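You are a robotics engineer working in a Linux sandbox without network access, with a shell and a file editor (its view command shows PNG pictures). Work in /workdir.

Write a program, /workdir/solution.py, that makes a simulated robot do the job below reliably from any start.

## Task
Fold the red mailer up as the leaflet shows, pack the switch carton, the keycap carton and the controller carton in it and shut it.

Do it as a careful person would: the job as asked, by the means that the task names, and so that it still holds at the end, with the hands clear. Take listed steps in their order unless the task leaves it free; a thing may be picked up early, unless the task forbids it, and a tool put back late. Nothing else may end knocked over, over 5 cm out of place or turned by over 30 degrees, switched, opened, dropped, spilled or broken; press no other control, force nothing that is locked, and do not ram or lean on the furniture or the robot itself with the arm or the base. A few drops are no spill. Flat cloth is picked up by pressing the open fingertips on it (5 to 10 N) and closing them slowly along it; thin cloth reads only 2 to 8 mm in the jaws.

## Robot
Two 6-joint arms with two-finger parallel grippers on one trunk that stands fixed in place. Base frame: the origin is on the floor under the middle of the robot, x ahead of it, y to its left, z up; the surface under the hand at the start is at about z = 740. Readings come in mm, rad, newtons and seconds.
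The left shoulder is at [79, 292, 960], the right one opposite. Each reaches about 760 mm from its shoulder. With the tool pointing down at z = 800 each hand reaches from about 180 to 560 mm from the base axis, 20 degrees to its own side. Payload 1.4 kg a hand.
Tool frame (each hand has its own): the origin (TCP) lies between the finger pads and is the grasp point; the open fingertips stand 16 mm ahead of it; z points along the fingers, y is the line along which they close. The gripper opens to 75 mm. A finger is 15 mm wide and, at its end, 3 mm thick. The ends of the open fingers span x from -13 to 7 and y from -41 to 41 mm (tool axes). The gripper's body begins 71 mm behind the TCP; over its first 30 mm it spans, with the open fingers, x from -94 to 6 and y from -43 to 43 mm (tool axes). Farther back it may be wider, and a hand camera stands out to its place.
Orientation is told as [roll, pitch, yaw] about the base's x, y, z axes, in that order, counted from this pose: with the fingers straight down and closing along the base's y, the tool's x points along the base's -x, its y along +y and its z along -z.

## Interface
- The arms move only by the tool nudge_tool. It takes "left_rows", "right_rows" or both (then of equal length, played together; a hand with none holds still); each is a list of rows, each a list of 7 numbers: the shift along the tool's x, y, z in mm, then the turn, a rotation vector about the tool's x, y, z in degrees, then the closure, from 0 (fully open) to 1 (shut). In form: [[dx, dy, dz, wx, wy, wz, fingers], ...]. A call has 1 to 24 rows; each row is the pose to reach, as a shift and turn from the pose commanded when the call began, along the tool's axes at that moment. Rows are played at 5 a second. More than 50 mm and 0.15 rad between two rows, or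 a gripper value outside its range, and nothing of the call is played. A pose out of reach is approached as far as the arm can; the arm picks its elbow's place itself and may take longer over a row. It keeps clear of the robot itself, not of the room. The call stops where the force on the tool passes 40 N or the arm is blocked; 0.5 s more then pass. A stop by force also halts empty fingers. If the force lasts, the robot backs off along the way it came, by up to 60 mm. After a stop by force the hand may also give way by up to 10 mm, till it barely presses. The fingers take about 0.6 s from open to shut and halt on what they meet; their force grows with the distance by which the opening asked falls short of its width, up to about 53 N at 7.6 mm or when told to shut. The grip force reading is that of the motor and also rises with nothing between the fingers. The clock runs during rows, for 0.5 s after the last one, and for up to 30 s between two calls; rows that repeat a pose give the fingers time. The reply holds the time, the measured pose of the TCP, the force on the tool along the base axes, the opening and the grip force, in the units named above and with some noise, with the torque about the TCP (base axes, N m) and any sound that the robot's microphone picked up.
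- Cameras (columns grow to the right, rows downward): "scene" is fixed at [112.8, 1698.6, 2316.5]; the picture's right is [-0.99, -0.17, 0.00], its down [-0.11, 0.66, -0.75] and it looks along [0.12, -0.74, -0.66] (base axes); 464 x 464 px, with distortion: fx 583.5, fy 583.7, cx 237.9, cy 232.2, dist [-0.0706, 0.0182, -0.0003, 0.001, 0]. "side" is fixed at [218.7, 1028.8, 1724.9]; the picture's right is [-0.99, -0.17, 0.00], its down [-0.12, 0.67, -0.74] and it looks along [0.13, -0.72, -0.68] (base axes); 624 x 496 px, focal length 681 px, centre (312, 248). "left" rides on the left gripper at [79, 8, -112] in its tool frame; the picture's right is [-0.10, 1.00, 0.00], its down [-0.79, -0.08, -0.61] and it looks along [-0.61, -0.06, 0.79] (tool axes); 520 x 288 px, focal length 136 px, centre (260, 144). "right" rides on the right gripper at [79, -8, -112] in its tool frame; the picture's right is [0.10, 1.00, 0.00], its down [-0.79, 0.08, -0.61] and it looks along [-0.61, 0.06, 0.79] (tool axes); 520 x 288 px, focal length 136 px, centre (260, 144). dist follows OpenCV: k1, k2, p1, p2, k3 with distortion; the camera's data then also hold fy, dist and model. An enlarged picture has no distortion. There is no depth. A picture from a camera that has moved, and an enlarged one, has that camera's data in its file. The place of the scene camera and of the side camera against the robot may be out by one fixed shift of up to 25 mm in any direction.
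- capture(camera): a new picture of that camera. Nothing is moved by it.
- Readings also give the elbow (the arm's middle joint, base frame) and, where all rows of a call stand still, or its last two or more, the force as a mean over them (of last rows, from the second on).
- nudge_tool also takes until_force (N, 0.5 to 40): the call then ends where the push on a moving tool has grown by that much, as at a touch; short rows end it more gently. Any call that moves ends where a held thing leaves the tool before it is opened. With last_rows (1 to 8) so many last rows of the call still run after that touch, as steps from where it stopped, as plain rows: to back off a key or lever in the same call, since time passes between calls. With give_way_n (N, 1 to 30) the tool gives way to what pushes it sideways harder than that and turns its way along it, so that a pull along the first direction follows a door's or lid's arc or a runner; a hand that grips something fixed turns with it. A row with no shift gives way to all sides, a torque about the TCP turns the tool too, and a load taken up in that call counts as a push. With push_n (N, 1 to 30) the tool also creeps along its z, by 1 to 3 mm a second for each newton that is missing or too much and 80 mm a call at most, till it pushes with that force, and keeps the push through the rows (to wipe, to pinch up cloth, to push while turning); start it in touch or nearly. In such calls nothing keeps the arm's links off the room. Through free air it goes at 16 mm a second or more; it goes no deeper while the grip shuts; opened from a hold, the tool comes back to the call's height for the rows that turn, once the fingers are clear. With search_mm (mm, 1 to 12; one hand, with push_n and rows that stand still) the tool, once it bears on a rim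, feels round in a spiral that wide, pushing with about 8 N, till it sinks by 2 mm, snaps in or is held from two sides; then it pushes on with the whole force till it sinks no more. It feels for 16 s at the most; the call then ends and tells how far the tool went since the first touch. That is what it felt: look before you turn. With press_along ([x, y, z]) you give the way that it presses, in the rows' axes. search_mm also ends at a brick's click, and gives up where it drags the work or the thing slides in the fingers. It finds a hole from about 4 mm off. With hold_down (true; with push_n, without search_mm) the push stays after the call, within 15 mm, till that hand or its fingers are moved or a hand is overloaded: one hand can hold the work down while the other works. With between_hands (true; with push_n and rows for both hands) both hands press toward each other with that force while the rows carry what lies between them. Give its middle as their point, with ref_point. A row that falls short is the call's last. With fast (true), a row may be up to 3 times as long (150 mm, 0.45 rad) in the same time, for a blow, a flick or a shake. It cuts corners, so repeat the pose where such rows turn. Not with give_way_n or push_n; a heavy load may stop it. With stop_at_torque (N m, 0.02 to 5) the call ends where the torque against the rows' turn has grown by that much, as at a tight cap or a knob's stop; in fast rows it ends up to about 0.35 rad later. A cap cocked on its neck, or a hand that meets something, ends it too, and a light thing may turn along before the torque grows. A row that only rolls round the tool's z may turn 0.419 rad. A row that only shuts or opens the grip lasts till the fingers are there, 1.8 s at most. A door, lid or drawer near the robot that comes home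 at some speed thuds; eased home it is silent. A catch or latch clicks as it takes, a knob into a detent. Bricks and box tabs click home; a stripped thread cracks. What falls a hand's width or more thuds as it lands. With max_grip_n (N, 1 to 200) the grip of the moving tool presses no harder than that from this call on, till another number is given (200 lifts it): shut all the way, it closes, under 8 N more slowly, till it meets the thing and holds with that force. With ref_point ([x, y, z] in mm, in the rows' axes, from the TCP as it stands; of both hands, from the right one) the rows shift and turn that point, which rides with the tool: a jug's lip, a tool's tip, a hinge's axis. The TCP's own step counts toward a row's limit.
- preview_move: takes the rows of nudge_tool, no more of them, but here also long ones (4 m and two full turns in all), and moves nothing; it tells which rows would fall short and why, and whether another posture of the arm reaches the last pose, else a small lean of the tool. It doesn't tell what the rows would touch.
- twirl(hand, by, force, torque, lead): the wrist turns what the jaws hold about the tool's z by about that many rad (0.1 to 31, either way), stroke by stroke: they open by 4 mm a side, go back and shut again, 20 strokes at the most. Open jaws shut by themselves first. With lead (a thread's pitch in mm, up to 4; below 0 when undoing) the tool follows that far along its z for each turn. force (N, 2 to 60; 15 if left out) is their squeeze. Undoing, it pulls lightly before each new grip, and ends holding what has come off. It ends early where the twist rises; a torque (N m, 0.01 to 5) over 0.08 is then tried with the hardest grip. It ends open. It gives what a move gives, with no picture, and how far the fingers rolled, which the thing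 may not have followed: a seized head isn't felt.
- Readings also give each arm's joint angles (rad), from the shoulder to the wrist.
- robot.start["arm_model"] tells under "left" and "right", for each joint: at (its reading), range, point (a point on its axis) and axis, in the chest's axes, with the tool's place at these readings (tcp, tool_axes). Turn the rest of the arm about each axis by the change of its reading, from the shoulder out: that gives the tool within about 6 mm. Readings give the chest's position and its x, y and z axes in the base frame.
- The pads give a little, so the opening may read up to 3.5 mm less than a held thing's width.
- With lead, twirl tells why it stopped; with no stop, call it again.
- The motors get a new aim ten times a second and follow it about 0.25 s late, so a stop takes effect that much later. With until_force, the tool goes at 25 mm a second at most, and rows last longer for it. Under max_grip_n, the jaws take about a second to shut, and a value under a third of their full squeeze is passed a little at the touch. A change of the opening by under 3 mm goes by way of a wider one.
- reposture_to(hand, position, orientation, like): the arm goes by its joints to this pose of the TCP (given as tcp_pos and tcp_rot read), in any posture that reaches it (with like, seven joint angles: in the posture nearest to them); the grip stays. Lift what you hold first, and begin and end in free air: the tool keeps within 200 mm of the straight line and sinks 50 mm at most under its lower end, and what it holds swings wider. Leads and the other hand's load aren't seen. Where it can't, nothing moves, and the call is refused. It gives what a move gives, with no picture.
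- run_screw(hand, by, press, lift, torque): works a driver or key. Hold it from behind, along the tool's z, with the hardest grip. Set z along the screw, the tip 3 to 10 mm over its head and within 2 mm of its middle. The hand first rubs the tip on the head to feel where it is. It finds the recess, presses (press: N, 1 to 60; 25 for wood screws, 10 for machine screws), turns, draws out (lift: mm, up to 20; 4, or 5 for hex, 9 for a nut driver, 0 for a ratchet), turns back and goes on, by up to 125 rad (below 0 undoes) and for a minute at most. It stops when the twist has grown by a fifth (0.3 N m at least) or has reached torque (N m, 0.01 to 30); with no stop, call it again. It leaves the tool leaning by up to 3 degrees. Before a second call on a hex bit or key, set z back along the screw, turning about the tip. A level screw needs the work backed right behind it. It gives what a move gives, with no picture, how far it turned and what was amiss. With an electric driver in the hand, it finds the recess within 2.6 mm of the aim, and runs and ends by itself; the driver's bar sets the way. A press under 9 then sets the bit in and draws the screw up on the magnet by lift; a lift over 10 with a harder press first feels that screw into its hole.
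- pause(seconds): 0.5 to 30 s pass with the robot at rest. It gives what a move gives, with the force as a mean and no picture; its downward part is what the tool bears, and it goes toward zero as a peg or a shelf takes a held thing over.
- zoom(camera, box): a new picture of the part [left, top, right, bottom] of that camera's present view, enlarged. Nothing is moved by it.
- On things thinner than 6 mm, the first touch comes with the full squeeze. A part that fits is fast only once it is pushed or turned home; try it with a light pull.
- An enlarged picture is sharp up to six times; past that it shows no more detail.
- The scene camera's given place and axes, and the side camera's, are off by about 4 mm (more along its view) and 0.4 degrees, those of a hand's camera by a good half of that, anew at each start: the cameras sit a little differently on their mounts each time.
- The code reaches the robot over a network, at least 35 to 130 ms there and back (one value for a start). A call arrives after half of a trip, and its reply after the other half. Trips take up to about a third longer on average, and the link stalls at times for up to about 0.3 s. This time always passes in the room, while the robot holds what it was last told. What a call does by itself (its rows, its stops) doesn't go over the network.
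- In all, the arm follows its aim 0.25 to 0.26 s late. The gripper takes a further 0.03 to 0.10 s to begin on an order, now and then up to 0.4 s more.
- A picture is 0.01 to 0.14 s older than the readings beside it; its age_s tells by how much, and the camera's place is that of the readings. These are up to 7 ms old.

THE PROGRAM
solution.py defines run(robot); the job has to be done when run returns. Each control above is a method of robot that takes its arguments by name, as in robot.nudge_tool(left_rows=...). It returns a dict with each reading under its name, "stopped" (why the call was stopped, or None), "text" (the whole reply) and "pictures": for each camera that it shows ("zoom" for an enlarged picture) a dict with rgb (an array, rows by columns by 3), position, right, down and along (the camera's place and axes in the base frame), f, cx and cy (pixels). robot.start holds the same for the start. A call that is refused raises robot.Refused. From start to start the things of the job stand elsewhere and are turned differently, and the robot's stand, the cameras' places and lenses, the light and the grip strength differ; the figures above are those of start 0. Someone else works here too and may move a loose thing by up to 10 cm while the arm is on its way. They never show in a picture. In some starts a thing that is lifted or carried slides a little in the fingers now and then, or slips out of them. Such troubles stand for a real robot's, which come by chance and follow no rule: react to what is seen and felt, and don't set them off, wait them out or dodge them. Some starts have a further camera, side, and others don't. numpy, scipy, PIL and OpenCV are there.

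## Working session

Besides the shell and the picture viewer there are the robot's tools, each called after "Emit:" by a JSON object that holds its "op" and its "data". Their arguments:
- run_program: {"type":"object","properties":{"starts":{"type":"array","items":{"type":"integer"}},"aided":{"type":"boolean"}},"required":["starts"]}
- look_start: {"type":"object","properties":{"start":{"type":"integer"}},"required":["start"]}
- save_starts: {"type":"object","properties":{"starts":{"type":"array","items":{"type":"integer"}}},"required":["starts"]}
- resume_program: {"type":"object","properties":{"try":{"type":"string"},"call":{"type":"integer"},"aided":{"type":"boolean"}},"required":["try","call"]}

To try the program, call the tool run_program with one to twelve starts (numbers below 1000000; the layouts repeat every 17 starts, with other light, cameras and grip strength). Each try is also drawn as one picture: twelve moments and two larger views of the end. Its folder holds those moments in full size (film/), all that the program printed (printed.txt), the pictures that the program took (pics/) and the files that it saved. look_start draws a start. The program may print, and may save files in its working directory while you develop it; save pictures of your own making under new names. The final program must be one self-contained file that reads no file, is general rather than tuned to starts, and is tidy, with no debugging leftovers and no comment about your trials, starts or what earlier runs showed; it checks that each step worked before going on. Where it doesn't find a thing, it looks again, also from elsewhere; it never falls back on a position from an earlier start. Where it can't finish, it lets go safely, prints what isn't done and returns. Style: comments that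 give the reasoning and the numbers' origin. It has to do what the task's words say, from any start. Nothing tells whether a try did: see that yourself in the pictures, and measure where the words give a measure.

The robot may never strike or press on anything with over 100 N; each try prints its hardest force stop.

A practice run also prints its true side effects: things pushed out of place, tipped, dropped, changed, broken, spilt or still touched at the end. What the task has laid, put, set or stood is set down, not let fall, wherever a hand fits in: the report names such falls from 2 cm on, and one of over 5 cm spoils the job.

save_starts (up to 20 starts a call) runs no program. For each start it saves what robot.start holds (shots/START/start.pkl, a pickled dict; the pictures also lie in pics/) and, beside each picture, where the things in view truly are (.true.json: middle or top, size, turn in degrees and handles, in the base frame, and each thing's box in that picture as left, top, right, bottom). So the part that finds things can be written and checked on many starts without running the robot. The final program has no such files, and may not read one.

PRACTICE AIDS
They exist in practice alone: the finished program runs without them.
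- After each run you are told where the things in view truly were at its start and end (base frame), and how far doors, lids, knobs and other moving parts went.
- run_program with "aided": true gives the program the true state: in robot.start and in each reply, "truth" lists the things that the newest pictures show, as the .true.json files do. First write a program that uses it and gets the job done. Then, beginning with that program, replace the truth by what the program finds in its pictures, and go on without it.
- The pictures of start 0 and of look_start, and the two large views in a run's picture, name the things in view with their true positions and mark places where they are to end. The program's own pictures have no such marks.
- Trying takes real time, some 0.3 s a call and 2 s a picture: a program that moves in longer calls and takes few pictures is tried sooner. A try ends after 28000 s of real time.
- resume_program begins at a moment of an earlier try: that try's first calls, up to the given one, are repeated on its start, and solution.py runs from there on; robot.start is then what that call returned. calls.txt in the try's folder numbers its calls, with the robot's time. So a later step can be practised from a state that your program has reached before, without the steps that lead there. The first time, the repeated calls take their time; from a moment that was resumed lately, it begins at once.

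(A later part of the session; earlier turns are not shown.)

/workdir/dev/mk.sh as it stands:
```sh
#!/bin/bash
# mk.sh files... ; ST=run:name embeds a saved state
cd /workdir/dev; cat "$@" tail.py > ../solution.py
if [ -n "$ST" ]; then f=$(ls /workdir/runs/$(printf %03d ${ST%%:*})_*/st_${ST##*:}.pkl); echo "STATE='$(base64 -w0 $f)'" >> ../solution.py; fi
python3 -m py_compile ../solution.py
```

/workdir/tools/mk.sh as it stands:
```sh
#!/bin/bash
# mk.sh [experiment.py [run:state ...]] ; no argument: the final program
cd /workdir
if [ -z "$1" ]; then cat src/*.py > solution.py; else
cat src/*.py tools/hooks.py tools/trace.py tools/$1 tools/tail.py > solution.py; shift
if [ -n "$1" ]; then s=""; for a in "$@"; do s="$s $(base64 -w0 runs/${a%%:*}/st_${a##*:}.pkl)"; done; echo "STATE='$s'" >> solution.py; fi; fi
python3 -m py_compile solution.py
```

```bash
cd /workdir; cat src/h_tray.py
```

```text
# ------------------------------------------------------------------------------- folding the tray
# Measured on the card: a crease yields at about 190 N mm (front and back wall), 175 (lid), 163 (tuck),
# 110 (side wall) and 95 (wing). It goes to 140 degrees at most and springs back to about half of its
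# farthest angle, so walls and ears are bent all the way and then rest at a little over 80 degrees.

FRONT_CREASE = crease('front')[0]
SETTLE = 4      # seconds for which a crease is held at its farthest


def pinching(panel, point, slant, out=0, lean=90, **rest):
    """The fingers on both faces of a panel. They reach in from its side, slanted toward its crease;
    `out` draws them back along themselves."""
    return Way(apply(panel, np.add(point, (out * cos(slant), out * sin(slant), 0))),
               panel[:3, :3] @ rz(slant) @ held(lean), **rest)


def lift_back(rig):
    """Raise the back wall from the table, with the lid as its lever.

    No finger fits under flat card, so the right one presses against the far edge of the lid's wing
    and takes it up by friction. That lasts to 40 degrees and leaves the lid 8 degrees up, enough to
    get under it for two further passes. The left hand holds the blank down.
    """
    def push(back, turn, along, part, lift=None, reach=196):
        fold = {'back': back, 'lid': np.interp(back, [0, 14, 25], [0, 10, 9])}
        place = on_panel(fold, 'right wing', (103, reach, CARD))
        out = unit((place - crease('back')[0]) * [0, 1, 1])
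        lift = np.interp(back, [0, 14, 25], [0, 2, 1.5]) if lift is None else lift
        # The wing's edge is slanted, so a part of the push goes sideways.
        return Way(place, turn, -along * (out + [0.3 * out[1], 0, 0]) + lift * np.cross([1, 0, 0], out), part)

    low, steep, upright = held(8, 18, -10), held(15, 10, -10), held(20)
    end, shank = np.array([6, 0, 13]), np.array([6, 0, 2])
    middle, flap = ((5, -20, CARD), held(30, 0, 90)), ((142, 15, CARD), held(35, -5))
    angle = rig.fold.get('back', 0)
    rig.move('right', Way((190, 170, 110), held(12, 15), gap=0))
    if angle < 28:
        behind = [Way((106, 215, 60), low, part=end), Way((105, 206, 9), low, part=end)]
        rig.move_both({'right': behind, 'left': pin(*middle, 18)})
        if angle < 6:
            rig.move('right', Way((105, 203, CARD), low, (0, 0, -1), end),
                     *[Way((103, 196, CARD), low, force, end) for force in ((-0.5, -2, -1), (-1.2, -4.5, -1))],
                     *[push(back, held(8, max(18, back + 14), -10), 4.5, end)
                       for back in (0, 1, *range(2, 18, 2), 18, 21, 24, 27, 31, 35, 39)],
                     shifted(push(39, held(8, 45, -10), 0, end), (5, 15, 10)), *behind)
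        rig.move('right', Way((103, 196, 19), low, (-1, -3, 0), shank),
                 *[push(back, low, 4, shank) for back in (10, 14, 18, 24, 30, 38, 46)],
                 *[push(back, steep, max(0, (78 - back) / 8), shank) for back in range(54, 95, 8)],
                 *[push(back, steep, 0, shank, 0, reach)
                   for back, reach in ((80, 196), (65, 199), (50, 204), (27, 212))])
        angle = 35
        # The lid is about to swing over the base, so the left hand moves out to the side flap.
        rig.move('left', Way(np.add(middle[0], (0, 0, 37)), middle[1]), *land(*flap, 18, 37))
    else:
        rig.move_both({'right': [shifted(push(angle - 8, steep, 0, shank, 0, 210), (u, 0, 0)) for u in (60, 0)],
                       'left': pin(*flap, 18)})
    rig.move('right', *[push(back, steep, np.interp(back, [60, 80], [2, 0]), shank, (back - angle + 8) / 42)
                        for back in np.linspace(angle - 8, 90, 8)],
             *[push(back, upright, 0, (6, 0, 15), reach=184) for back in (100, 110, 120, 130, 140, 144)])
    rig.wait(SETTLE)
    rig.move('right', *[push(back, upright, 0, (6, 0, 15), 0, 184) for back in (130, 115, 100, 85, 70, 60)])
    rig.move_both({'right': [Way((200, 110, 140), upright), Way((200, -20, 140), upright)], 'left': unpin(*flap)})
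    rig.fold.update({'back': 81, 'right wing': 8})


def start_front(rig):
    """Lift the front wall's edge off the table: hold that wall down and tip the rest up by the lid."""
    start, lid = rig.fold['back'], rig.fold.get('lid', 0)

    def hold(tipped, back, pull=0, **rest):
        # The wing is taken a little bent, which keeps the wrist off its limit.
        wing = panel_poses({'back': back, 'lid': lid, 'right wing': 17})['right wing']
        panel = about(FRONT_CREASE, rx(tipped)) @ wing
        return pinching(panel, (110, 170, CARD / 2), 30, force=pull * panel[:3, 1], part=ZERO, **rest)

    aside, wall = Way((230, 0, 160), held(25, 5, 60), gap=45), ((40, -72, CARD), held(35, 22, 90))
    rig.move_both({'right': [aside, *[hold(0, start, out=out) for out in (70, 45, 20, 0, 0)]],
                   'left': [Way((100, -90, 70), wall[1]), *land(*wall, 15)]})
    rig.grip(['right'], 0, 25, 2)
    # The back crease is opened meanwhile, or the lid would come over the left hand.
    rig.move('right', *[hold(tipped, np.interp(tipped, [0, 55], [start, 55]), min(3, tipped / 4.3))
                        for tipped in (5, 13, 20, 30, 40, 48, 55)])
    rig.wait(SETTLE)
    rig.move('right', hold(45, 58, 2), hold(35, 61, 1), hold(25, 63))
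    rig.move('left', *unpin(*wall)[:3], Way((120, -90, 90), wall[1]))
    rig.move('right', hold(12, 64), hold(0, 65), hold(0, 65))
    rig.grip(['right'], 45, rows=2)
    rig.move('right', hold(0, 65, out=30), hold(0, 65, out=60), aside)
    rig.fold.update(front=24, back=66)


def raise_front(rig):
    """Wedge a finger under the front wall and bend the wall inward, over the finger that holds the base."""
    start, base = rig.fold['front'], ((28, 22, CARD), held(22, 6, 90))

    def push(angle, moment=0, along=0):
        pitch = np.interp(angle, [35, 70, 95, 125], [28, 18, 20, 45])
        out, inward = rx(-angle) @ [0, -1, 0], rx(-angle) @ [0, 0, 1]
        # While the finger's face (14 degrees off its axis) is steeper than the wall, it bears on the wall's edge.
        wedge = max(0, 104 - pitch - angle)
        tip = FRONT_CREASE + [27, 0, 0] + (58 - 14 * cos(wedge)) * out - (CARD / 2 + 14 * sin(wedge)) * inward
        return Way(tip, held(43, pitch, 90), moment / (58 if wedge > 2 else 43) * inward - along * out, (1, -2.2, 16))

    # The right hand waits aside for ten rows, till the left one is down.
    shifts = [(50, -20, 80)] * 10 + [(8, -16, 14), (0, -9, 0)]
    rig.move_both({'right': [shifted(push(start), shift) for shift in shifts], 'left': pin(*base, 21)})
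    angles = [*np.arange(start, 58, 10), *[angle for angle in (65, 75, 85, 95, 105, 117, 129, 141) if angle > start]]
    rig.move_both({'right': [push(angle, min(270, 9 * (angle - start)), np.interp(angle, [25, 55, 75], [2, 1.5, 0]))
                             for angle in angles],
                   'left': [Way(*base, (0, -2, -21), sole(base[1]))]})
    rig.wait(5 * SETTLE)
    rig.move_both({'right': [push(130, 200), push(115, 130), push(100, 60), push(85), push(72),
                             Way((72, -100, 110), held(30, 15, 90))],
                   'left': [Way(*base, (0, 0, -19), sole(base[1]))] * 9 + unpin(*base)})
    rig.fold['front'] = 82


def behind_lid(rig, back, force=0, out=0):
    """A finger behind the lid, next to its wing. The lid's crease gives 2.5 degrees for each newton."""
    place = on_panel({'back': back, 'lid': rig.fold.get('lid', 0) + 2.5 * force}, 'lid', (92 + out, 172, -2.5))
    return Way(place, rx(np.interp(back, [75, 110, 140], [-5, 12, 22])) @ held(62, 0, 90), rx(back) @ [0, 0, force])


def raise_back(rig):
    """Bend the back wall all the way inward once more: it was drawn outward while the front wall was lifted."""
    start, flap, push = rig.fold['back'], ((142, 5, CARD), held(35)), partial(behind_lid, rig)
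    rig.move_both({'right': [Way((230, 20, 130), held(45, 5, 60)), push(start - 6, out=65), push(start - 6)],
                   'left': pin(*flap, 18)})
    rig.move('right', *[push(back, 2.6 * (back - start) / (140 - start)) for back in np.linspace(start, 142, 8)])
    rig.wait(SETTLE)
    rig.move('right', *[push(back, max(0, (back - 82) / 25)) for back in (130, 115, 100, 85, 72)])
    rig.move_both({'right': [push(72, out=65), Way((230, 0, 150), held(25, 5, 50))], 'left': unpin(*flap)})
    rig.fold['back'] = 82


def fold_ears(rig, hand):
    """Turn the two ears of one side inward, each with a fingertip that goes round its crease."""
    def push(end, angle, force=0, radius=34):
        normal = np.array([sin(angle), end * cos(angle), 0])
        place = np.array([90 + radius * cos(angle), end * (53 - radius * sin(angle)), 13]) + 5 * normal
        return Way(place, held(40, np.interp(angle, [40, 120], [0, 18]) * (end > 0), -62), -force * normal)

    base, turn = ((25, 12, CARD), held(25, 17, 90)), held(40, 0, -62)
    holding = pin(*base, 19)
    for name, end in ((f'{hand} back ear', 1), (f'{hand} front ear', -1)):
        if rig.fold.get(name, 0) < 74:
            outside = [Way((185, 40 * end, 90), turn), Way((160, 70 * end, 35), turn), push(end, -18, radius=38)]
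            rig.move_both({hand: outside, OTHER[hand]: holding})
            holding = holding[-1:]
            rig.move(hand, *[push(end, angle, 2.2) for angle in (10, 30, 50, 70, 90, 110, 125, 141)])
            rig.wait(SETTLE)
            rig.move(hand, push(end, 125, 1.4), push(end, 105, 0.6), push(end, 85), push(end, 60),
                     Way((150, 25 * end, 30), turn))
            rig.fold[name] = 80
    rig.move_both({hand: [Way((185, -30, 100), turn)], OTHER[hand]: unpin(*base)})


def side_stands(rig, hand):
    return rig.fold.get(f'{hand} outer', 0) > 82


def on_side(rig, hand, above=0, press=0, gap=None, tipped=0):
    """The fingers astride a side of the tray, be it two ears or a finished wall, with their tips on the card.
    The pitch keeps their back off the lid. `tipped` turns the tray about that side's crease."""
    tip = about(np.array([93.0, 0, 0]), ry(tipped))
    place = 89.8 if side_stands(rig, hand) else 94, 13, CARD + above
    return Way(apply(tip, place), tip[:3, :3] @ held(0, 38), (0, 0, -press), (6, 0, 16), gap)


def shift_mailer(rig, goal):
    """Bring the mailer to a pose: under the fingertips while its flaps lie flat, later by the finished right
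    wall (above the cartons) or, if that has sprung open, by both left ears."""
    def astride(above, gap=None):
        if hand == 'left':
            return on_side(rig, hand, 6 + above, gap=gap)
        return Way((89.8, -30, 32 + above), held(0, 17), gap=gap)

    if rig.fold.get('right outer', 0) < 20:
        drag(rig, goal)
        return
    hand = 'right' if side_stands(rig, 'right') else 'left'
    rig.move(hand, shifted(astride(75, 28), (30, -20, 0)), astride(60), astride(0), astride(0))
    rig.grip([hand], 0, 25)
    start, rig.box = rig.box, goal
    rig.move(hand, *[rig.resolve(hand, astride(0), blend(start, goal, share)) for share in (0.25, 0.5, 0.75, 1, 1, 1)])
    rig.move(hand, astride(0, 28), astride(60), shifted(astride(75), (30, -20, 0)), max_grip_n=200)


def hold_side(rig, hand):
    """Take the tray by one side, so that the other hand can work on the opposite one.

    A side wall closes only if front and back stand at 83 degrees or more; else the ears' corners are in
    its way. The front wall is nudged up to where it can rest. The back wall cannot rest that steeply,
    so it is held upright while its ear is clamped. The lid's wing is then brushed back, out of the flap's way.
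    """
    def before_front(angle, force=0):
        out, inward = rx(-angle) @ [0, -1, 0], rx(-angle) @ [0, 0, 1]
        place = FRONT_CREASE + [50, 0, 0] + 44 * out - CARD / 2 * inward
        return Way(place, held(35, 20, 90), force * inward, (1, -2.2, 16))

    def before_wing(v, force=0, out=0):
        return Way((114 + out, v, 120 + out / 2), rx(15) @ held(62, 0, 90), (0, force, 0))

    on, other = partial(on_side, rig, hand), OTHER[hand]
    rig.move(hand, shifted(on(85, gap=30), (25, -30, 0)), *map(on, (65, 13, 7, 3.5)), on(0, 2), on(0, 18))
    if side_stands(rig, hand):
        rig.grip([hand], 0, 40)
        return
    aside, in_front = Way((240, 20, 110), held(50, 5, 80)), shifted(before_front(55), (110, -25, 60))
    nudge = (58, 0), (75, 0.5), (85, 1.2), (90, 1.5), (90, 1.5), (84, 0.6), (76, 0), (62, 0)
    rig.move(other, in_front, shifted(before_front(55), (20, -10, 10)), *[before_front(*step) for step in nudge],
             in_front, aside, behind_lid(rig, 60, out=65),
             *[behind_lid(rig, *step) for step in ((60, 0), (72, 0.3), (80, 0.5), (85, 0.6), (85, 0.6))])
    rig.grip([hand], 0, 40)
    rig.move(other, behind_lid(rig, 76), behind_lid(rig, 76, out=65), before_wing(25, out=45), before_wing(25),
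             before_wing(45, 0.3), *[before_wing(61, 0.7)] * 2, before_wing(45), before_wing(35, out=60))


# The side flaps are worked a little before their middle, where the fingers' back stays off the lid.
FLAP_V, FLAP_TURN = -8, held(55, 26)
ASTRIDE = Way((89.6, FLAP_V + 6, 14), held(0, 26))      # the fingers on both faces of a double wall


def under_flap(angle, force=2):
    """A finger on the outer wall's part of a side flap."""
    out, inward = ry(-angle) @ [1, 0, 0], ry(-angle) @ [0, 0, 1]
    return Way([93, FLAP_V, CARD / 2] + 44 * out - 3.5 * inward, FLAP_TURN, force * (inward - 0.35 * out))


def get_under_flap(rig, hand):
    """Bring a finger under a side flap, for which the other hand tips the tray by 8 degrees."""
    def at(u, z):
        return Way((u, FLAP_V, z), FLAP_TURN)

    other = OTHER[hand]
    rig.move_both({hand: [at(255, 80), at(245, 15), at(245, 15)], other: [on_side(rig, other, 0, 6, tipped=8)]})
    rig.move(hand, at(195, 9))
    # Leaning 2 degrees the other way, that hand then keeps the whole base down.
    rig.move_both({hand: [at(190, 20)], other: [on_side(rig, other, 0, 10), on_side(rig, other, 0, 18, tipped=-2)]})


def straddle(upper, lower, force=ZERO):
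    """Open fingers on a side flap, each at its (u, z). The upper one bends the inner wall with `force`,
    the lower one keeps the outer wall up against that and against its crease's 90 N mm."""
    upper, lower = (np.array([u, FLAP_V, z]) for u, z in (upper, lower))
    span = upper - lower
    gap, keep = np.linalg.norm(span), max(0, (90 + np.cross(upper - [93, 0, CARD / 2], force)[1]) / lower[2])
    return Way(upper, held(np.degrees(np.arctan2(span[2], -span[0])), 26), force, (1, gap / 2, 16), gap,
               [((-keep, 0, 0), (1, -gap / 2, 16))])


def roll_flap(rig, hand):
    """Raise a side flap and bend its end over the ears, till the fingers stand astride the double wall."""
    bent = max(0, rig.fold.get(f'{hand} top', 0) + rig.fold.get(f'{hand} inner', 0))

    def rolled(angle, low):
        top = np.array([np.interp(angle, [0, 90], [93, 86]), 0, np.interp(angle, [0, 90], [66, 60])])
        out, inward = ry(-angle) @ [0, 0, 1], ry(-angle) @ [-1, 0, 0]
        upper = top + 42 * out - np.interp(angle, [45, 150], [3.5, 1.5]) * inward
        return straddle(upper[::2], (95, low), np.interp(angle, [bent, 45 + 1.4 * bent], [0, 2.6]) * inward)

    if bent < 50:
        rig.move(hand, Way((180, FLAP_V, 30), FLAP_TURN, (-0.7, 0, 0.5)),
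                 Way((155, FLAP_V, 36), FLAP_TURN, (-1, 0, 0.3)), *map(under_flap, (50, 65, 80, 88)))
        begin = [straddle((96, 102), (130, 50), (-1, 0, 0)), straddle((80, 101), (113, 48), (-1.5, 0, -0.5)),
                 rolled(45, 42)]
    else:
        # A flap that has sprung open is still bent. Its end is left alone till it is well past the ears.
        begin = map(straddle, ((140, 84), (102, 88), (88, 91), (72, 88), (66, 84)),
                    ((165, 32), (127, 33), (112, 39), (95, 42), (94, 42)))
    rig.move(hand, *begin, rolled(70, 42), rolled(90, 42), rolled(110, 40), rolled(130, 32))
    rig.clicked = False
    rig.move(hand, rolled(150, 25), *[shifted(ASTRIDE, (-10, 0, 0), (-1, 0, -1))._replace(gap=32)] * 2)


def seat_wall(rig, hand):
    """Squeeze the double wall. Leaning inward, the fingers then shear the inner wall down till its tabs click."""
    rig.move(hand, shifted(ASTRIDE, (-6, 0, 0))._replace(gap=0), *[ASTRIDE] * 3, max_grip_n=40)
    for grip, lean, down in ((5, -5, 0), (5, -5, 12), (20, -6, 24), (20, -10, 24)):
        if not rig.clicked:
            rig.move(hand, Way(ASTRIDE.place, held(lean, 26), (0, 0, -down)), max_grip_n=grip)
    rig.move(hand, ASTRIDE, ASTRIDE._replace(gap=26), shifted(ASTRIDE, (0, -28, 66)))


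def press_wall(rig, hand):
    """The tabs take before they are quite home. The fingers' flat end, laid across the wall's top, does the rest."""
    top = (92, -15, 62), held(4, 0, 90)
    pressing = land(*top, 20)
    rig.move(hand, Way((125, -50, 100), held(10, 20, 30), gap=0), *pressing, pressing[-1], *unpin(*top)[:2],
             Way((140, -40, 110), held(10, 15, 45)))
    rig.pressed.add(hand)


def roll_side(rig, hand):
    """Make one side wall, while the other hand holds the tray by the opposite side."""
    other = OTHER[hand]
    rig.pressed.discard(hand)
    hold_side(rig, other)
    if not side_stands(rig, hand):
        get_under_flap(rig, hand)
        roll_flap(rig, hand)
        seat_wall(rig, hand)
    press_wall(rig, hand)
    rig.move(other, on_side(rig, other, 0, 2), on_side(rig, other, 2, gap=26), on_side(rig, other, 65),
             shifted(on_side(rig, other, 85), (25, -30, 0)), max_grip_n=200)
    finished = {'outer': 90, 'top': 81, 'inner': 99, 'front ear': 90, 'back ear': 90}
    rig.fold.update({f'{hand} {name}': angle for name, angle in finished.items()}, front=84, back=86)


def side_done(rig, hand):
    return side_stands(rig, hand) and hand in rig.pressed
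```

```bash
cd /workdir; cat src/i_pack.py src/j_lid.py src/k_main.py; cat tools/hooks.py tools/trace.py tools/full.py tools/tail.py
```

```text
# ----------------------------------------------------------------------------------------- packing
# Where across the tray each carton goes. The thick fingers fit between the side walls only within
# 40 mm of the middle, or within 55 mm if they lean 12 degrees toward it. The last carton needs a gap
# of 48 mm for itself and the fingers; this leaves it 62, and 14 mm on each side for the wings.

BERTHS = {'switch': -51, 'keycap': 50, 'controller': -1}
PACKING_PITCH = 25      # keeps the fingers' back off the lid and their front off the front wall


def pack(rig, name):
    """Set a carton down in the tray, lengthwise, and clear of where the tuck and the wings will come."""
    hand = pick(rig, name, [PACKING_PITCH]).hand
    berth = BERTHS[name] * SIDE[hand]
    lean = -12 * round(berth / 50)

    def over(u, above, v=5, lean=lean):
        return shifted(grip_on(PACKING_PITCH, lean, above), (u, v, 0))

    rig.move(hand, over(180, LOW, -20, 0))
    check_held(rig)
    rig.brought.add(name)
    rig.move(hand, over(150, HIGH, -20, 0), over(berth, HIGH, -10), over(berth, HIGH - 6), over(berth, HIGH - 6))
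    check_held(rig)
    rig.move(hand, *[over(berth, above) for above in (50, 30, 15, 6, CARD, CARD)])
    if rig.lag(hand)[2] < -7:
        raise Trouble(f'the {name} carton caught on something')
    rig.grip([hand], rig.width(hand) + 7)
    del rig.cartons[name]
    rig.carrying = None
    rig.move(hand, over(berth, 30), over(berth, 70), over(berth, 85, -25), over(150, 95, -25, 0))


def in_tray(rig, name):
    """Whether a carton was brought there and a good part of its top is seen between the walls."""
    if name not in rig.brought or name in rig.cartons:
        return False
    width, length, height = SIZES[name]
    u, v = np.meshgrid(np.arange(-84, 85, 2.0), np.arange(-48, 49, 2.0))
    points = apply(rig.box, np.dstack([u, v, np.full_like(u, CARD + height)]))
    beside = apply(rig.box, np.dstack([u + 130 * np.sign(u), v, 0 * u]))
    seen = False
    for shot in rig.shots:
        bare = shot.at(shot.background, beside) > 0.9
        if bare.sum() > 100:
            table = np.log(np.median(shot.at(shot.rgb, beside)[bare], 0) + 3)
            seen = seen | (shot.at(carton_pixels(shot, name, table)[0], points) > 0.5)
    seen = cv2.morphologyEx(np.atleast_2d(seen).astype('u1'), cv2.MORPH_OPEN, np.ones((5, 5), 'u1'))
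    return 4 * seen.sum() > 0.3 * width * length


# -------------------------------------------------------------------------------- shutting the lid
# `ajar` is the lid's angle over the tray. Tuck and wings spring back to about 50 degrees, so each of
# them has to be held while it goes in: the wings first, as they meet the walls first.

BESIDE_WING = Way((200, 10, 160), held(35, 0, 60), gap=45)
BESIDE_TUCK = Way((200, 20, 190), held(40, 0, 60), gap=45)
WALL_TOP = (90, -20, 62)        # a firm place on a finished side wall


def ajar_of(rig):
    return 180 - rig.fold['back'] - rig.fold.get('lid', 0)


def on_wing(fold, wing, down=0, slant=40, **rest):
    panel = panel_poses({**fold, 'right wing': wing})['right wing']
    return pinching(panel, (119, 170, CARD / 2), slant, force=(0, 0, -down), **rest)


def fold_tuck(rig):
    """Take the tuck from its side and turn it square, while the left hand steadies the lid by its wing."""
    start, wing = rig.fold.get('tuck', 0), rig.fold.get('left wing', 0)

    def bent(tuck, share):
        # The lid is drawn back to 98 degrees meanwhile, so that its own crease does not take a set.
        return {**rig.fold, 'tuck': tuck, 'lid': rig.fold.get('lid', 0) - share * (98 - ajar_of(rig))}

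    def on_tuck(tuck, share, **rest):
        # Toward the end the wrist stays a little high, which keeps it off its limit.
        return pinching(panel_poses(bent(tuck, share))['tuck'], (57, 234, CARD / 2), 15, lean=90 + 4 * (tuck / 93) ** 2,
                        force=(0, share, 0), **rest)

    rig.move_both({'right': [BESIDE_TUCK, *[on_tuck(start, 0, out=out) for out in (75, 35, 0)]],
                   'left': [BESIDE_WING, *[on_wing(rig.fold, wing, out=out) for out in (55, 25, 0)]]})
    rig.grip(HANDS, 0, 40)
    for steps in (np.linspace((start, 0), (93, 1), 7)[1:], [(93, 1)] * 10, ((72, 0.5), (52, 0))):
        rig.move_both({'right': [on_tuck(*step) for step in steps],
                       'left': [on_wing(bent(*step), wing, 3) for step in steps]}, in_step=True)
    rig.move_both({'right': [on_tuck(52, 0, out=out, gap=22) for out in (0, 35, 75)],
                   'left': [on_wing(rig.fold, wing, out=out, gap=22) for out in (0, 25, 55)]}, max_grip_n=200)
    rig.fold['tuck'] = 50


def on_lid(ajar, force, above=0, pitch=0, gap=60):
    """The farther one of the open fingers on the lid."""
    place = on_panel({'back': 90, 'lid': 90 - ajar}, 'lid', (5, 178.6, 0)) + [0, 0, above]
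    return Way(place, rx(pitch) @ held(40, 0, 90), rx(-ajar) @ [0, 0, -force], (4, -gap / 2, 16), gap)


def lead_wings_in(rig):
    """Take both wings by their tips, turn them square and draw the lid down till the side walls hold them.

    The walls catch the wings at 62 degrees. The left hand then takes the lid over: it lays its fingers
    across the tuck's crease and presses the lid on to 40 degrees, where the wings' friction keeps it.
    """
    start, leaning = ajar_of(rig), rig.fold['back']
    wings = {hand: rig.fold.get(f'{hand} wing', 0) for hand in HANDS}

    def carried(ajar, wing=91, down=0, **rest):
        # Below 64 degrees the hands cannot turn with the lid, as their cameras would meet the table.
        back = np.interp(ajar, [start - 20, start], [90, leaning])
        return on_wing({'back': back, 'lid': 180 - ajar - back}, wing, down, 40 + max(0, 64 - ajar), **rest)

    def on_ridge(ajar, force=0, above=0):
        return Way(on_panel({'back': 90, 'lid': 90 - ajar}, 'tuck', (40, 209.6, CARD / 2)) + [0, 0, 3 + above],
                   rz(40) @ held(0, 70), (0, -0.2 * force, -force), (6, 0, -8))

    let_go = [carried(49, out=out, gap=14) for out in (0, 18, 36)] + [Way((135, -55, 135), rz(20) @ held(0, 55), gap=0)]
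    rig.move_both({hand: [BESIDE_WING, *[carried(start, wing, out=out) for out in (55, 25, 0)]]
                   for hand, wing in wings.items()})
    rig.grip(HANDS, 0, 35)
    rig.move_both({hand: [carried(*step, 2) for step in np.linspace((start, wings[hand]), (max(start, 82), 91), 6)[1:]]
                   for hand in HANDS}, in_step=True)
    rig.mirror(*[carried(ajar, down=3) for ajar in (80, 74, 69, 64)])
    rig.grip(HANDS, 0, 12, 2)
    rig.mirror(*[carried(ajar, down=4) for ajar in (59, 54, 50, 50)])
    # The wings now turn in the pinch, against its friction. What is left of the way is made up for
    # by the arms' stiffness, 0.8 N a millimetre.
    rig.move_both({hand: [carried(49, down=4 + np.clip(-0.8 * rig.lag(hand)[2], 0, 5))] * 2 for hand in HANDS})
    rig.move('left', *let_go, shifted(on_ridge(56), (70, -5, 45)), on_ridge(56, 0, 30), on_ridge(56, 0, 10),
             on_ridge(55, 1), on_ridge(53, 4))
    rig.move('right', *let_go, max_grip_n=200)
    rig.move('left', *[on_ridge(ajar, 4) for ajar in (49, 45, 41, 40)])
    rig.wait(SETTLE)
    rig.move('left', on_ridge(40), on_ridge(42, 0, 15), on_ridge(42, 0, 40), shifted(on_ridge(42), (90, 10, 60)))
    rig.fold.update({'back': 90, 'lid': 46, 'left wing': 88, 'right wing': 88})


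def squeezing(ajar, tuck, moment, above=0):
    """The open fingers astride the tuck's crease. Closing them folds the tuck under the lid; together
    they put `moment` on the lid's own crease."""
    on_tuck, on_lid = np.interp(tuck, [55, 118], [40, 33]), np.interp(tuck, [50, 110], [25, 31])
    poses, edge = panel_poses({'back': 90, 'lid': 90 - ajar, 'tuck': tuck}), PANELS['tuck'].at[1]
    far, near = apply(poses['lid'], (5, edge - on_lid, 0)), apply(poses['tuck'], (5, edge + on_tuck, 0))
    span, depth = far - near, edge - PANELS['lid'].at[1]
    tuck_force = 163 * np.clip((tuck - 52) / 41, 0, 1) / on_tuck
    lid_force = max(0, moment - tuck_force * (on_tuck + depth * cos(tuck))) / (depth - on_lid)
    turn = rx(np.degrees(np.arctan2(span[2], span[1]))) @ held(np.interp(tuck / 2 - ajar, [-30, 10], [58, 40]), 0, 90)
    force = -tuck_force * rx(tuck - ajar)[:, 2] - lid_force * rx(-ajar)[:, 2]
    return Way((far + near) / 2 + [0, 0, above], turn, force, (4, 0, 16), np.linalg.norm(span))


def lead_tuck_in(rig):
    """Fold the tuck under, lower it behind the front wall and press the lid down."""
    start, tuck, wall = ajar_of(rig), rig.fold['tuck'], (WALL_TOP, held(25, 12))
    rig.move_both({'left': [shifted(squeezing(start, tuck, 0), (110, -20, 60)), squeezing(start, tuck, 0, 35)],
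                   'right': [Way((140, -25, 115), wall[1]), *land(*wall, 20)]})
    rig.move('left', squeezing(start, tuck, 0, 10), squeezing(start, tuck, 0, 2))
    # From 100 degrees on, the tuck's edge passes inside the front wall; it does so with the lid at 29.
    # The card's forces are not known well enough for that, so each stroke makes up for the last one's lag.
    lag = ZERO
    for step in (*np.linspace((start, tuck, 60), (43, 112, 140), 6)[1:], (43, 112, 140), (37, 112, 170),
                 (32, 112, 200), (27, 112, 220), (22, 110, 230), (21, 108, 230)):
        way = squeezing(*step)
        rig.move('left', way._replace(place=way.place + lag))
        lag = np.clip(rig.lag('left'), (-5, -25, -6), (5, 25, 8))
    rig.move('left', on_lid(21, 4, pitch=20, gap=48), on_lid(19, 4, pitch=5), on_lid(10, 5, pitch=3), on_lid(0, 6),
             on_lid(-2, 7))
    rig.wait(SETTLE)
    rig.move('left', *[on_lid(0, 0, above) for above in (0, 15, 40)])
    rig.move('right', *unpin(*wall))
    rig.fold.update(back=90, lid=90, tuck=88)


def press_lid(rig):
    """Press the lid home with the shut fingers. It goes with about 4 N."""
    def at(force, above=0):
        return on_lid(0, force, above, gap=0)

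    rig.move('left', shifted(at(0), (110, -10, 70)), at(0, 45), at(0, 20), at(0, 8), at(4), at(10), at(10))
    rig.wait(SETTLE)
    rig.move('left', at(4), at(0), at(0, 15), at(0, 45))
    rig.fold.update(back=90, lid=90)


# ---------------------------------------------------------------------------------------- the job

# `done` tells from the last look whether the step is needed; `ranges` bounds the creases that it moves;
# `place` is where the mailer has to lie for it.
Step = namedtuple('Step', 'title done act ranges place', defaults=(None,))
TRIES = 4
WORKPLACE = on_table(425, 0, -90)       # both hands reach all round the tray here


def recover(rig):
    if rig.carrying:
        put_back(rig)
    withdraw(rig)


def carry_out(rig, step, tries=TRIES):
    """Repeat a step till its result is seen."""
    for _ in range(tries):
        if step.done():
            return
        if step.place is not None and not near(rig.box, step.place, 16, 6):
            carry_out(rig, Step('bring the mailer to its place', lambda: near(rig.box, step.place, 10, 4),
                                partial(shift_mailer, rig, step.place), {}), 14)
        try:
            step.act()
        except Trouble as trouble:
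            print(f'While trying to {step.title}: {trouble}')
            recover(rig)
        look(rig, step.ranges)
    if not step.done():
        raise Trouble(f'could not {step.title}')


def plan(rig):
    """The steps in the leaflet's order, each with its test."""
    def past(least, *names):
        return lambda: all(rig.fold.get(name, 0) >= least for name in names)

    lid = {'back': (0, 96), 'lid': (-8, 16), 'right wing': (0, 24)}
    walls = {'front': (48, 96), 'back': (48, 96), 'lid': (-8, 8)}
    flaps = {'tuck': (0, 96), 'left wing': (0, 96), 'right wing': (0, 96)}
    for name in SIZES:
        yield Step(f'put the {name} carton aside', partial(parked, rig, name), partial(park, rig, name), {})
    # The flat lid reaches far, so the blank lies as near as the table's edge allows: it has lain that near before.
    nearest = apply(rig.box, RIM)[:, 0].min()
    yield Step('lift the back wall', past(55, 'back'), partial(lift_back, rig), lid,
               on_table(np.clip(nearest + 55, 290, 370), -20, -90))
    yield Step('lift the front wall', past(14, 'front'), partial(start_front, rig),
               {**lid, 'front': (0, 40)}, WORKPLACE)
    yield Step('raise the front wall', past(77, 'front'), partial(raise_front, rig),
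               {**walls, 'front': (0, 96)}, WORKPLACE)
    yield Step('raise the back wall', past(76, 'back'), partial(raise_back, rig), walls, WORKPLACE)
    for hand in ('right', 'left'):
        ears = f'{hand} front ear', f'{hand} back ear'
        yield Step(f'fold the {hand} ears in', past(74, *ears), partial(fold_ears, rig, hand),
                   {**walls, **dict.fromkeys(ears, (0, 96))}, WORKPLACE)
    for hand in ('right', 'left'):
        yield Step(f'roll the {hand} side wall', partial(side_done, rig, hand), partial(roll_side, rig, hand),
                   {**walls, **{f'{hand} {name}': (0, 104) for name in ('outer', 'top', 'inner')}}, WORKPLACE)
    for name in BERTHS:
        yield Step(f'pack the {name} carton', partial(in_tray, rig, name), partial(pack, rig, name), {}, WORKPLACE)
    yield Step('fold the tuck', past(40, 'tuck'), partial(fold_tuck, rig), {**flaps, 'lid': (-8, 16)}, WORKPLACE)
    wings = 'left wing', 'right wing'
    yield Step('lead the wings in', lambda: past(78, *wings)() and ajar_of(rig) < 58, partial(lead_wings_in, rig),
               {'lid': (0, 96), **flaps})
    # Outside the walls, tuck and wings would spring back to 60 degrees. A flush lid reads -1.
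    inside, closing = past(78, 'tuck', *wings), {'front': (80, 88), 'lid': (0, 96), **flaps}
    yield Step('lead the tuck in', lambda: inside() and ajar_of(rig) < 20, partial(lead_tuck_in, rig), closing)
    yield Step('press the lid home', lambda: inside() and ajar_of(rig) < 2, partial(press_lid, rig), closing)


def get_bearings(rig):
    for _ in range(TRIES):
        try:
            calibrate(rig)
            survey(rig, SIZES)
            return
        except Trouble as trouble:
            print(f'While looking round: {trouble}')
    raise Trouble('the mailer was not found')


def run(robot):
    rig, steps = Rig(robot), None
    try:
        get_bearings(rig)
        steps = list(plan(rig))
        while steps:
            carry_out(rig, steps[0])
            steps.pop(0)
        print('The mailer is folded, packed and shut.')
    except Trouble as trouble:
        print(f'Stopped: {trouble}. Not done:', '; '.join(step.title for step in steps) if steps else 'the whole job')
        with suppress(Trouble):
            recover(rig)


# ======================================================================== development hooks
import base64, pickle, traceback, time, functools
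DEV = dict(calls=0, truth={}, fresh=[], record=True, depth=0)
def log(*a):
    with open('log.txt','a') as f: print(*[np.round(x,1).tolist() if isinstance(x,np.ndarray) else (round(float(x),2) if isinstance(x,float) else x) for x in a],file=f)
def rec(**k):
    with open('rec.pkl','ab') as f: pickle.dump(k,f)
LONG={'front wall':'front','back wall':'back','tuck flap':'tuck'}
for _w in HANDS:
    for _a,_b in(('outer wall','outer'),('wall top','top'),('inner wall','inner'),('front ear','front ear'),('back ear','back ear'),('lid wing','wing')): LONG[_w+' '+_a]=_w+' '+_b
def short(n): return n if ' ' not in n else ''.join(w[0] for w in n.split())
def true_fold(): return {LONG.get(k,k):e['now'] for k,e in DEV['truth'].items() if 'now' in e}
def angles(fresh=True):
    m=DEV['truth'].get('red mailer')
    if m is None: return ''
    return ' '.join('%s=%.0f'%(short(LONG.get(k,k)),e['now']) for k,e in sorted(DEV['truth'].items()) if 'now' in e and abs(e['now'])>.5 and (k in DEV['fresh'] or not fresh))+' | %d %d y%d t%s'%(*m['centre'][:2],m['yaw'],m.get('tilt'))
_read=Rig.read
def read(s,r):
    for e in r.get('truth',[]): DEV['truth'][e['name'].replace('red mailer ','')]=e
    if 'truth' in r: DEV['fresh']=[e['name'].replace('red mailer ','') for e in r['truth']]
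    return _read(s,r)
Rig.read=read
_call=Rig.call
def call(s,control,**k):
    DEV['calls']+=1; r=_call(s,control,**k)
    if control not in('capture','zoom'):
        DEV['moved']=DEV['calls']
        extra=[l for l in r['text'].split('\n') if l and not l.startswith(('left_','right_','chest','t:','stops so far')) and 'joints allow' not in l]
        if r['stopped'] or extra: log('  !! call',DEV['calls'],r['stopped'],extra)
        if control=='nudge_tool': rec(kind='move',call=DEV['calls'],r={k:v for k,v in r.items() if k not in('pictures','text')},true={h:a.true_pose() for h,a in s.arm.items()},box=s.box)
    else: DEV['pic']=r['pictures'][k['camera'] if control=='capture' else 'zoom']
    return r
Rig.call=call
_shot=Rig.shot
def shot(s,hand,box=None):
    o=_shot(s,hand,box)
    if DEV['record']: rec(kind='shot',call=DEV['calls'],hand=hand,pic=dict(DEV['pic']),camera=o.camera,q=s.arm[hand].q,box=s.box,fold=dict(s.fold),truth=dict(DEV['truth']),fresh=DEV['fresh'],tag=DEV.get('tag'),cartons=dict(s.cartons))
    return o
Rig.shot=shot
def save(rig,name):
    st={k:v for k,v in rig.__dict__.items() if k not in('robot','reply','shots')}
    st['arm']={h:{k:(v.__dict__ if k=='chain' else v) for k,v in a.__dict__.items()} for h,a in rig.arm.items()}
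    pickle.dump((st,{k:DEV[k] for k in('calls','truth','fixed','step') if k in DEV}),open('st_%s.pkl'%name,'wb')); log('   = st',name,'call',DEV.get('moved'))
def restore(robot):
    L=[pickle.loads(base64.b64decode(s)) for s in STATE.split()]
    st,d=min(L,key=lambda s:sum(np.abs(s[0]['arm'][h]['q']-np.array(robot.start[h+'_joint angles'])[JOINTS]).sum() for h in HANDS)) if len(L)>1 else L[0]; DEV.update(d)
    for h,d in st['arm'].items():
        a=Arm.__new__(Arm); a.__dict__.update(d); a.chain=Chain.__new__(Chain); a.chain.__dict__.update(d['chain']); st['arm'][h]=a
    rig=Rig.__new__(Rig); rig.__dict__.update(st); rig.robot=robot; rig.shots=[]; DEV['calls']-=DEV.get('back',2); rig.__dict__.setdefault('doubted',[]); rig.__dict__.setdefault('brought',set(SIZES)-set(rig.cartons)); rig.__dict__.setdefault('pressed',{h for h in HANDS if side_stands(rig,h)}); rig.read(robot.start); return rig
_init=Rig.__init__
def init(s,robot):
    DEV['fixed']={c:{**p,'rgb':np.zeros(p['rgb'].shape[:2]+(0,))} for c,p in robot.start['pictures'].items() if c not in HANDS}; _init(s,robot)
Rig.__init__=init
def peek(rig,p=(0,0,40),half=170):
    cam='side' if 'side' in DEV['fixed'] else 'scene'; pic=DEV['fixed'][cam]; X=apply(inv(camera_pose(pic))@rig.box,p)
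    x,y=X[:2]/X[2]*pic['f']+[pic['cx'],pic['cy']]; w=half/X[2]*pic['f']; H,W=pic['rgb'].shape[:2]
    rig.call('zoom',camera=cam,box=[float(b) for b in(max(0,x-w),max(0,y-w),min(W,x+w),min(H,y+w))])
def loc(rig,h): return apply(inv(rig.box),rig.arm[h].tip())*[SIDE[h],1,1]
def st(rig,h,*a): log('   ',*a,h[0],loc(rig,h),'off',-rig.lag(h),'w',rig.width(h),angles())
def overlay(shot,box,fold):
    im=np.ascontiguousarray(shot.rgb[...,::-1].astype('u1')); im=cv2.resize(im,None,fx=2,fy=2,interpolation=cv2.INTER_CUBIC)
    for T,p in zip(seen_faces(inv(shot.camera)@box,fold),PANELS.values()):
        X=apply(T,p.outline)
        if X[:,2].min()>10: cv2.polylines(im,[np.round((shot.pixel(X)*2+.5)*16).astype('i4')],True,(0,255,0),1,cv2.LINE_AA,4)
    return im
def traced(name,after=None):
    f=globals()[name]
    @functools.wraps(f)
    def g(rig,*a,**k):
        t=rig.reply['t']; c=DEV['calls']; old=DEV.get('tag'); DEV['tag']=name; txt=' '.join(str(x) for x in a if isinstance(x,(str,int,float)))
        try: r=f(rig,*a,**k)
        except Trouble as e: log('XX',name,txt,'call',DEV['calls'],repr(e)[:150]); raise
        finally: DEV['tag']=old
        extra=after(rig,r,*a) if after else ''
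        log('%s %s c%d t%.0f'%(name,txt,DEV['calls'],rig.reply['t']),extra or ''); return r
    globals()[name]=g
def true_box():
    m=DEV['truth'].get('red mailer'); return None if m is None else on_table(*m['centre'][:2],m['yaw'])
def box_err(rig):
    B=true_box(); return '' if B is None else 'err %.0f %.0f %.1f'%(*(rig.box-B)[:2,3],wrapped(yaw_of(rig.box)-yaw_of(B)))
_solve=solve_errors
def solve_errors(rig,views):
    o=_solve(rig,views)
    if o[2].max()>4: log('  solve',len(views),o[2])
    return o
_centre=centre_camera
def centre_camera(rig,hand):
    o=_centre(rig,hand)
    if not o: log('  centre failed',hand)
    return o
_blank=view_blank
def view_blank(rig,hand):
    o=_blank(rig,hand)
    if o is None: log('  no blank',hand,DEV['calls'])
    return o
_fit=fit_mailer
def fit_mailer(*a):
    o=_fit(*a); DEV.setdefault('wrong',[]).append(round(float(o[0]),3)); return o
def looked(rig,r,ranges):
    T=true_fold(); w=DEV.pop('wrong',None); fresh={LONG.get(k,k) for k in DEV['fresh']}
    s=' '.join('%s=%.0f%s'%(short(k),rig.fold.get(k,0),'/%.0f%s'%(T[k],'' if k in fresh else '?') if k in T else '') for k in PANELS if k in ranges and (abs(rig.fold.get(k,0))>3 or abs(T.get(k,0))>3) or abs(rig.fold.get(k,0)-T.get(k,rig.fold.get(k,0)))>7)
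    return '%s @%.0f %.0f %.0f %s | %s'%(w,*rig.box[:2,3],yaw_of(rig.box),box_err(rig),s)
def carton_err(rig,name):
    e=DEV['truth'].get(name+' carton')
    if e is None or name not in rig.cartons: return ''
    c=rig.cartons[name]; return '%s %.0f %.0f (%.0f %.0f %.0f)'%(name[0],*c[:2,3],*(c[:2,3]-e['centre'][:2]),(yaw_of(c)+90-e['yaw']+90)%180-90)
def packed_at(rig,name):
    e=DEV['truth'].get(name+' carton'); B=true_box()
    return '' if e is None else '%s uvz %s yaw %.0f tilt %s'%(name,apply(inv(B),e['centre']).round(),wrapped(2*(e['yaw']-yaw_of(B)-90))/2,e.get('tilt'))
traced('calibrate',lambda rig,r:box_err(rig))
traced('look',looked)
traced('survey',lambda rig,r,names:' '.join(carton_err(rig,n) for n in names))
traced('pick',lambda rig,r,name,*a:'p%d g%d w%.1f %s'%(r.pitch,r.gap,rig.width(r.hand),carton_err(rig,name)))
for _n in('park','shift_mailer','slide_nearer','lift_back','start_front','raise_front','raise_back','fold_ears','fold_tuck','lead_wings_in','lead_tuck_in','press_lid','withdraw','put_back','pack'): traced(_n)
traced('roll_side',lambda rig,r,h:'click' if rig.clicked else '')
_in_tray=in_tray
def in_tray(rig,name):
    o=_in_tray(rig,name)
    if o or name not in rig.cartons: log('  in_tray',o,packed_at(rig,name))
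    return o
_carry=carry_out
def carry_out(rig,step,*a):
    c=DEV['calls']; _carry(rig,step,*a)
    if not a:
        DEV['step']=DEV.get('step',0)+1
        if DEV['calls']>c: save(rig,str(DEV['step']))
        if DEV['step']==DEV.get('until'): raise SystemError('until')
def go_on(rig,first):
    DEV['step']=first; _list=list(plan(rig))
    for step in _list[first:]: carry_out(rig,step)


_run=run
def run(robot):
    t0=time.time()
    try: _run(robot)
    except Exception as e: log('EXC',repr(e)[:200],[(f.name,f.lineno) for f in traceback.extract_tb(e.__traceback__)])
    log('real time',time.time()-t0,'cpu',time.process_time())
```

```bash
cd /workdir; tools/mk.sh full.py; awk 'length>120' src/*.py
```

```text
(no output)
```

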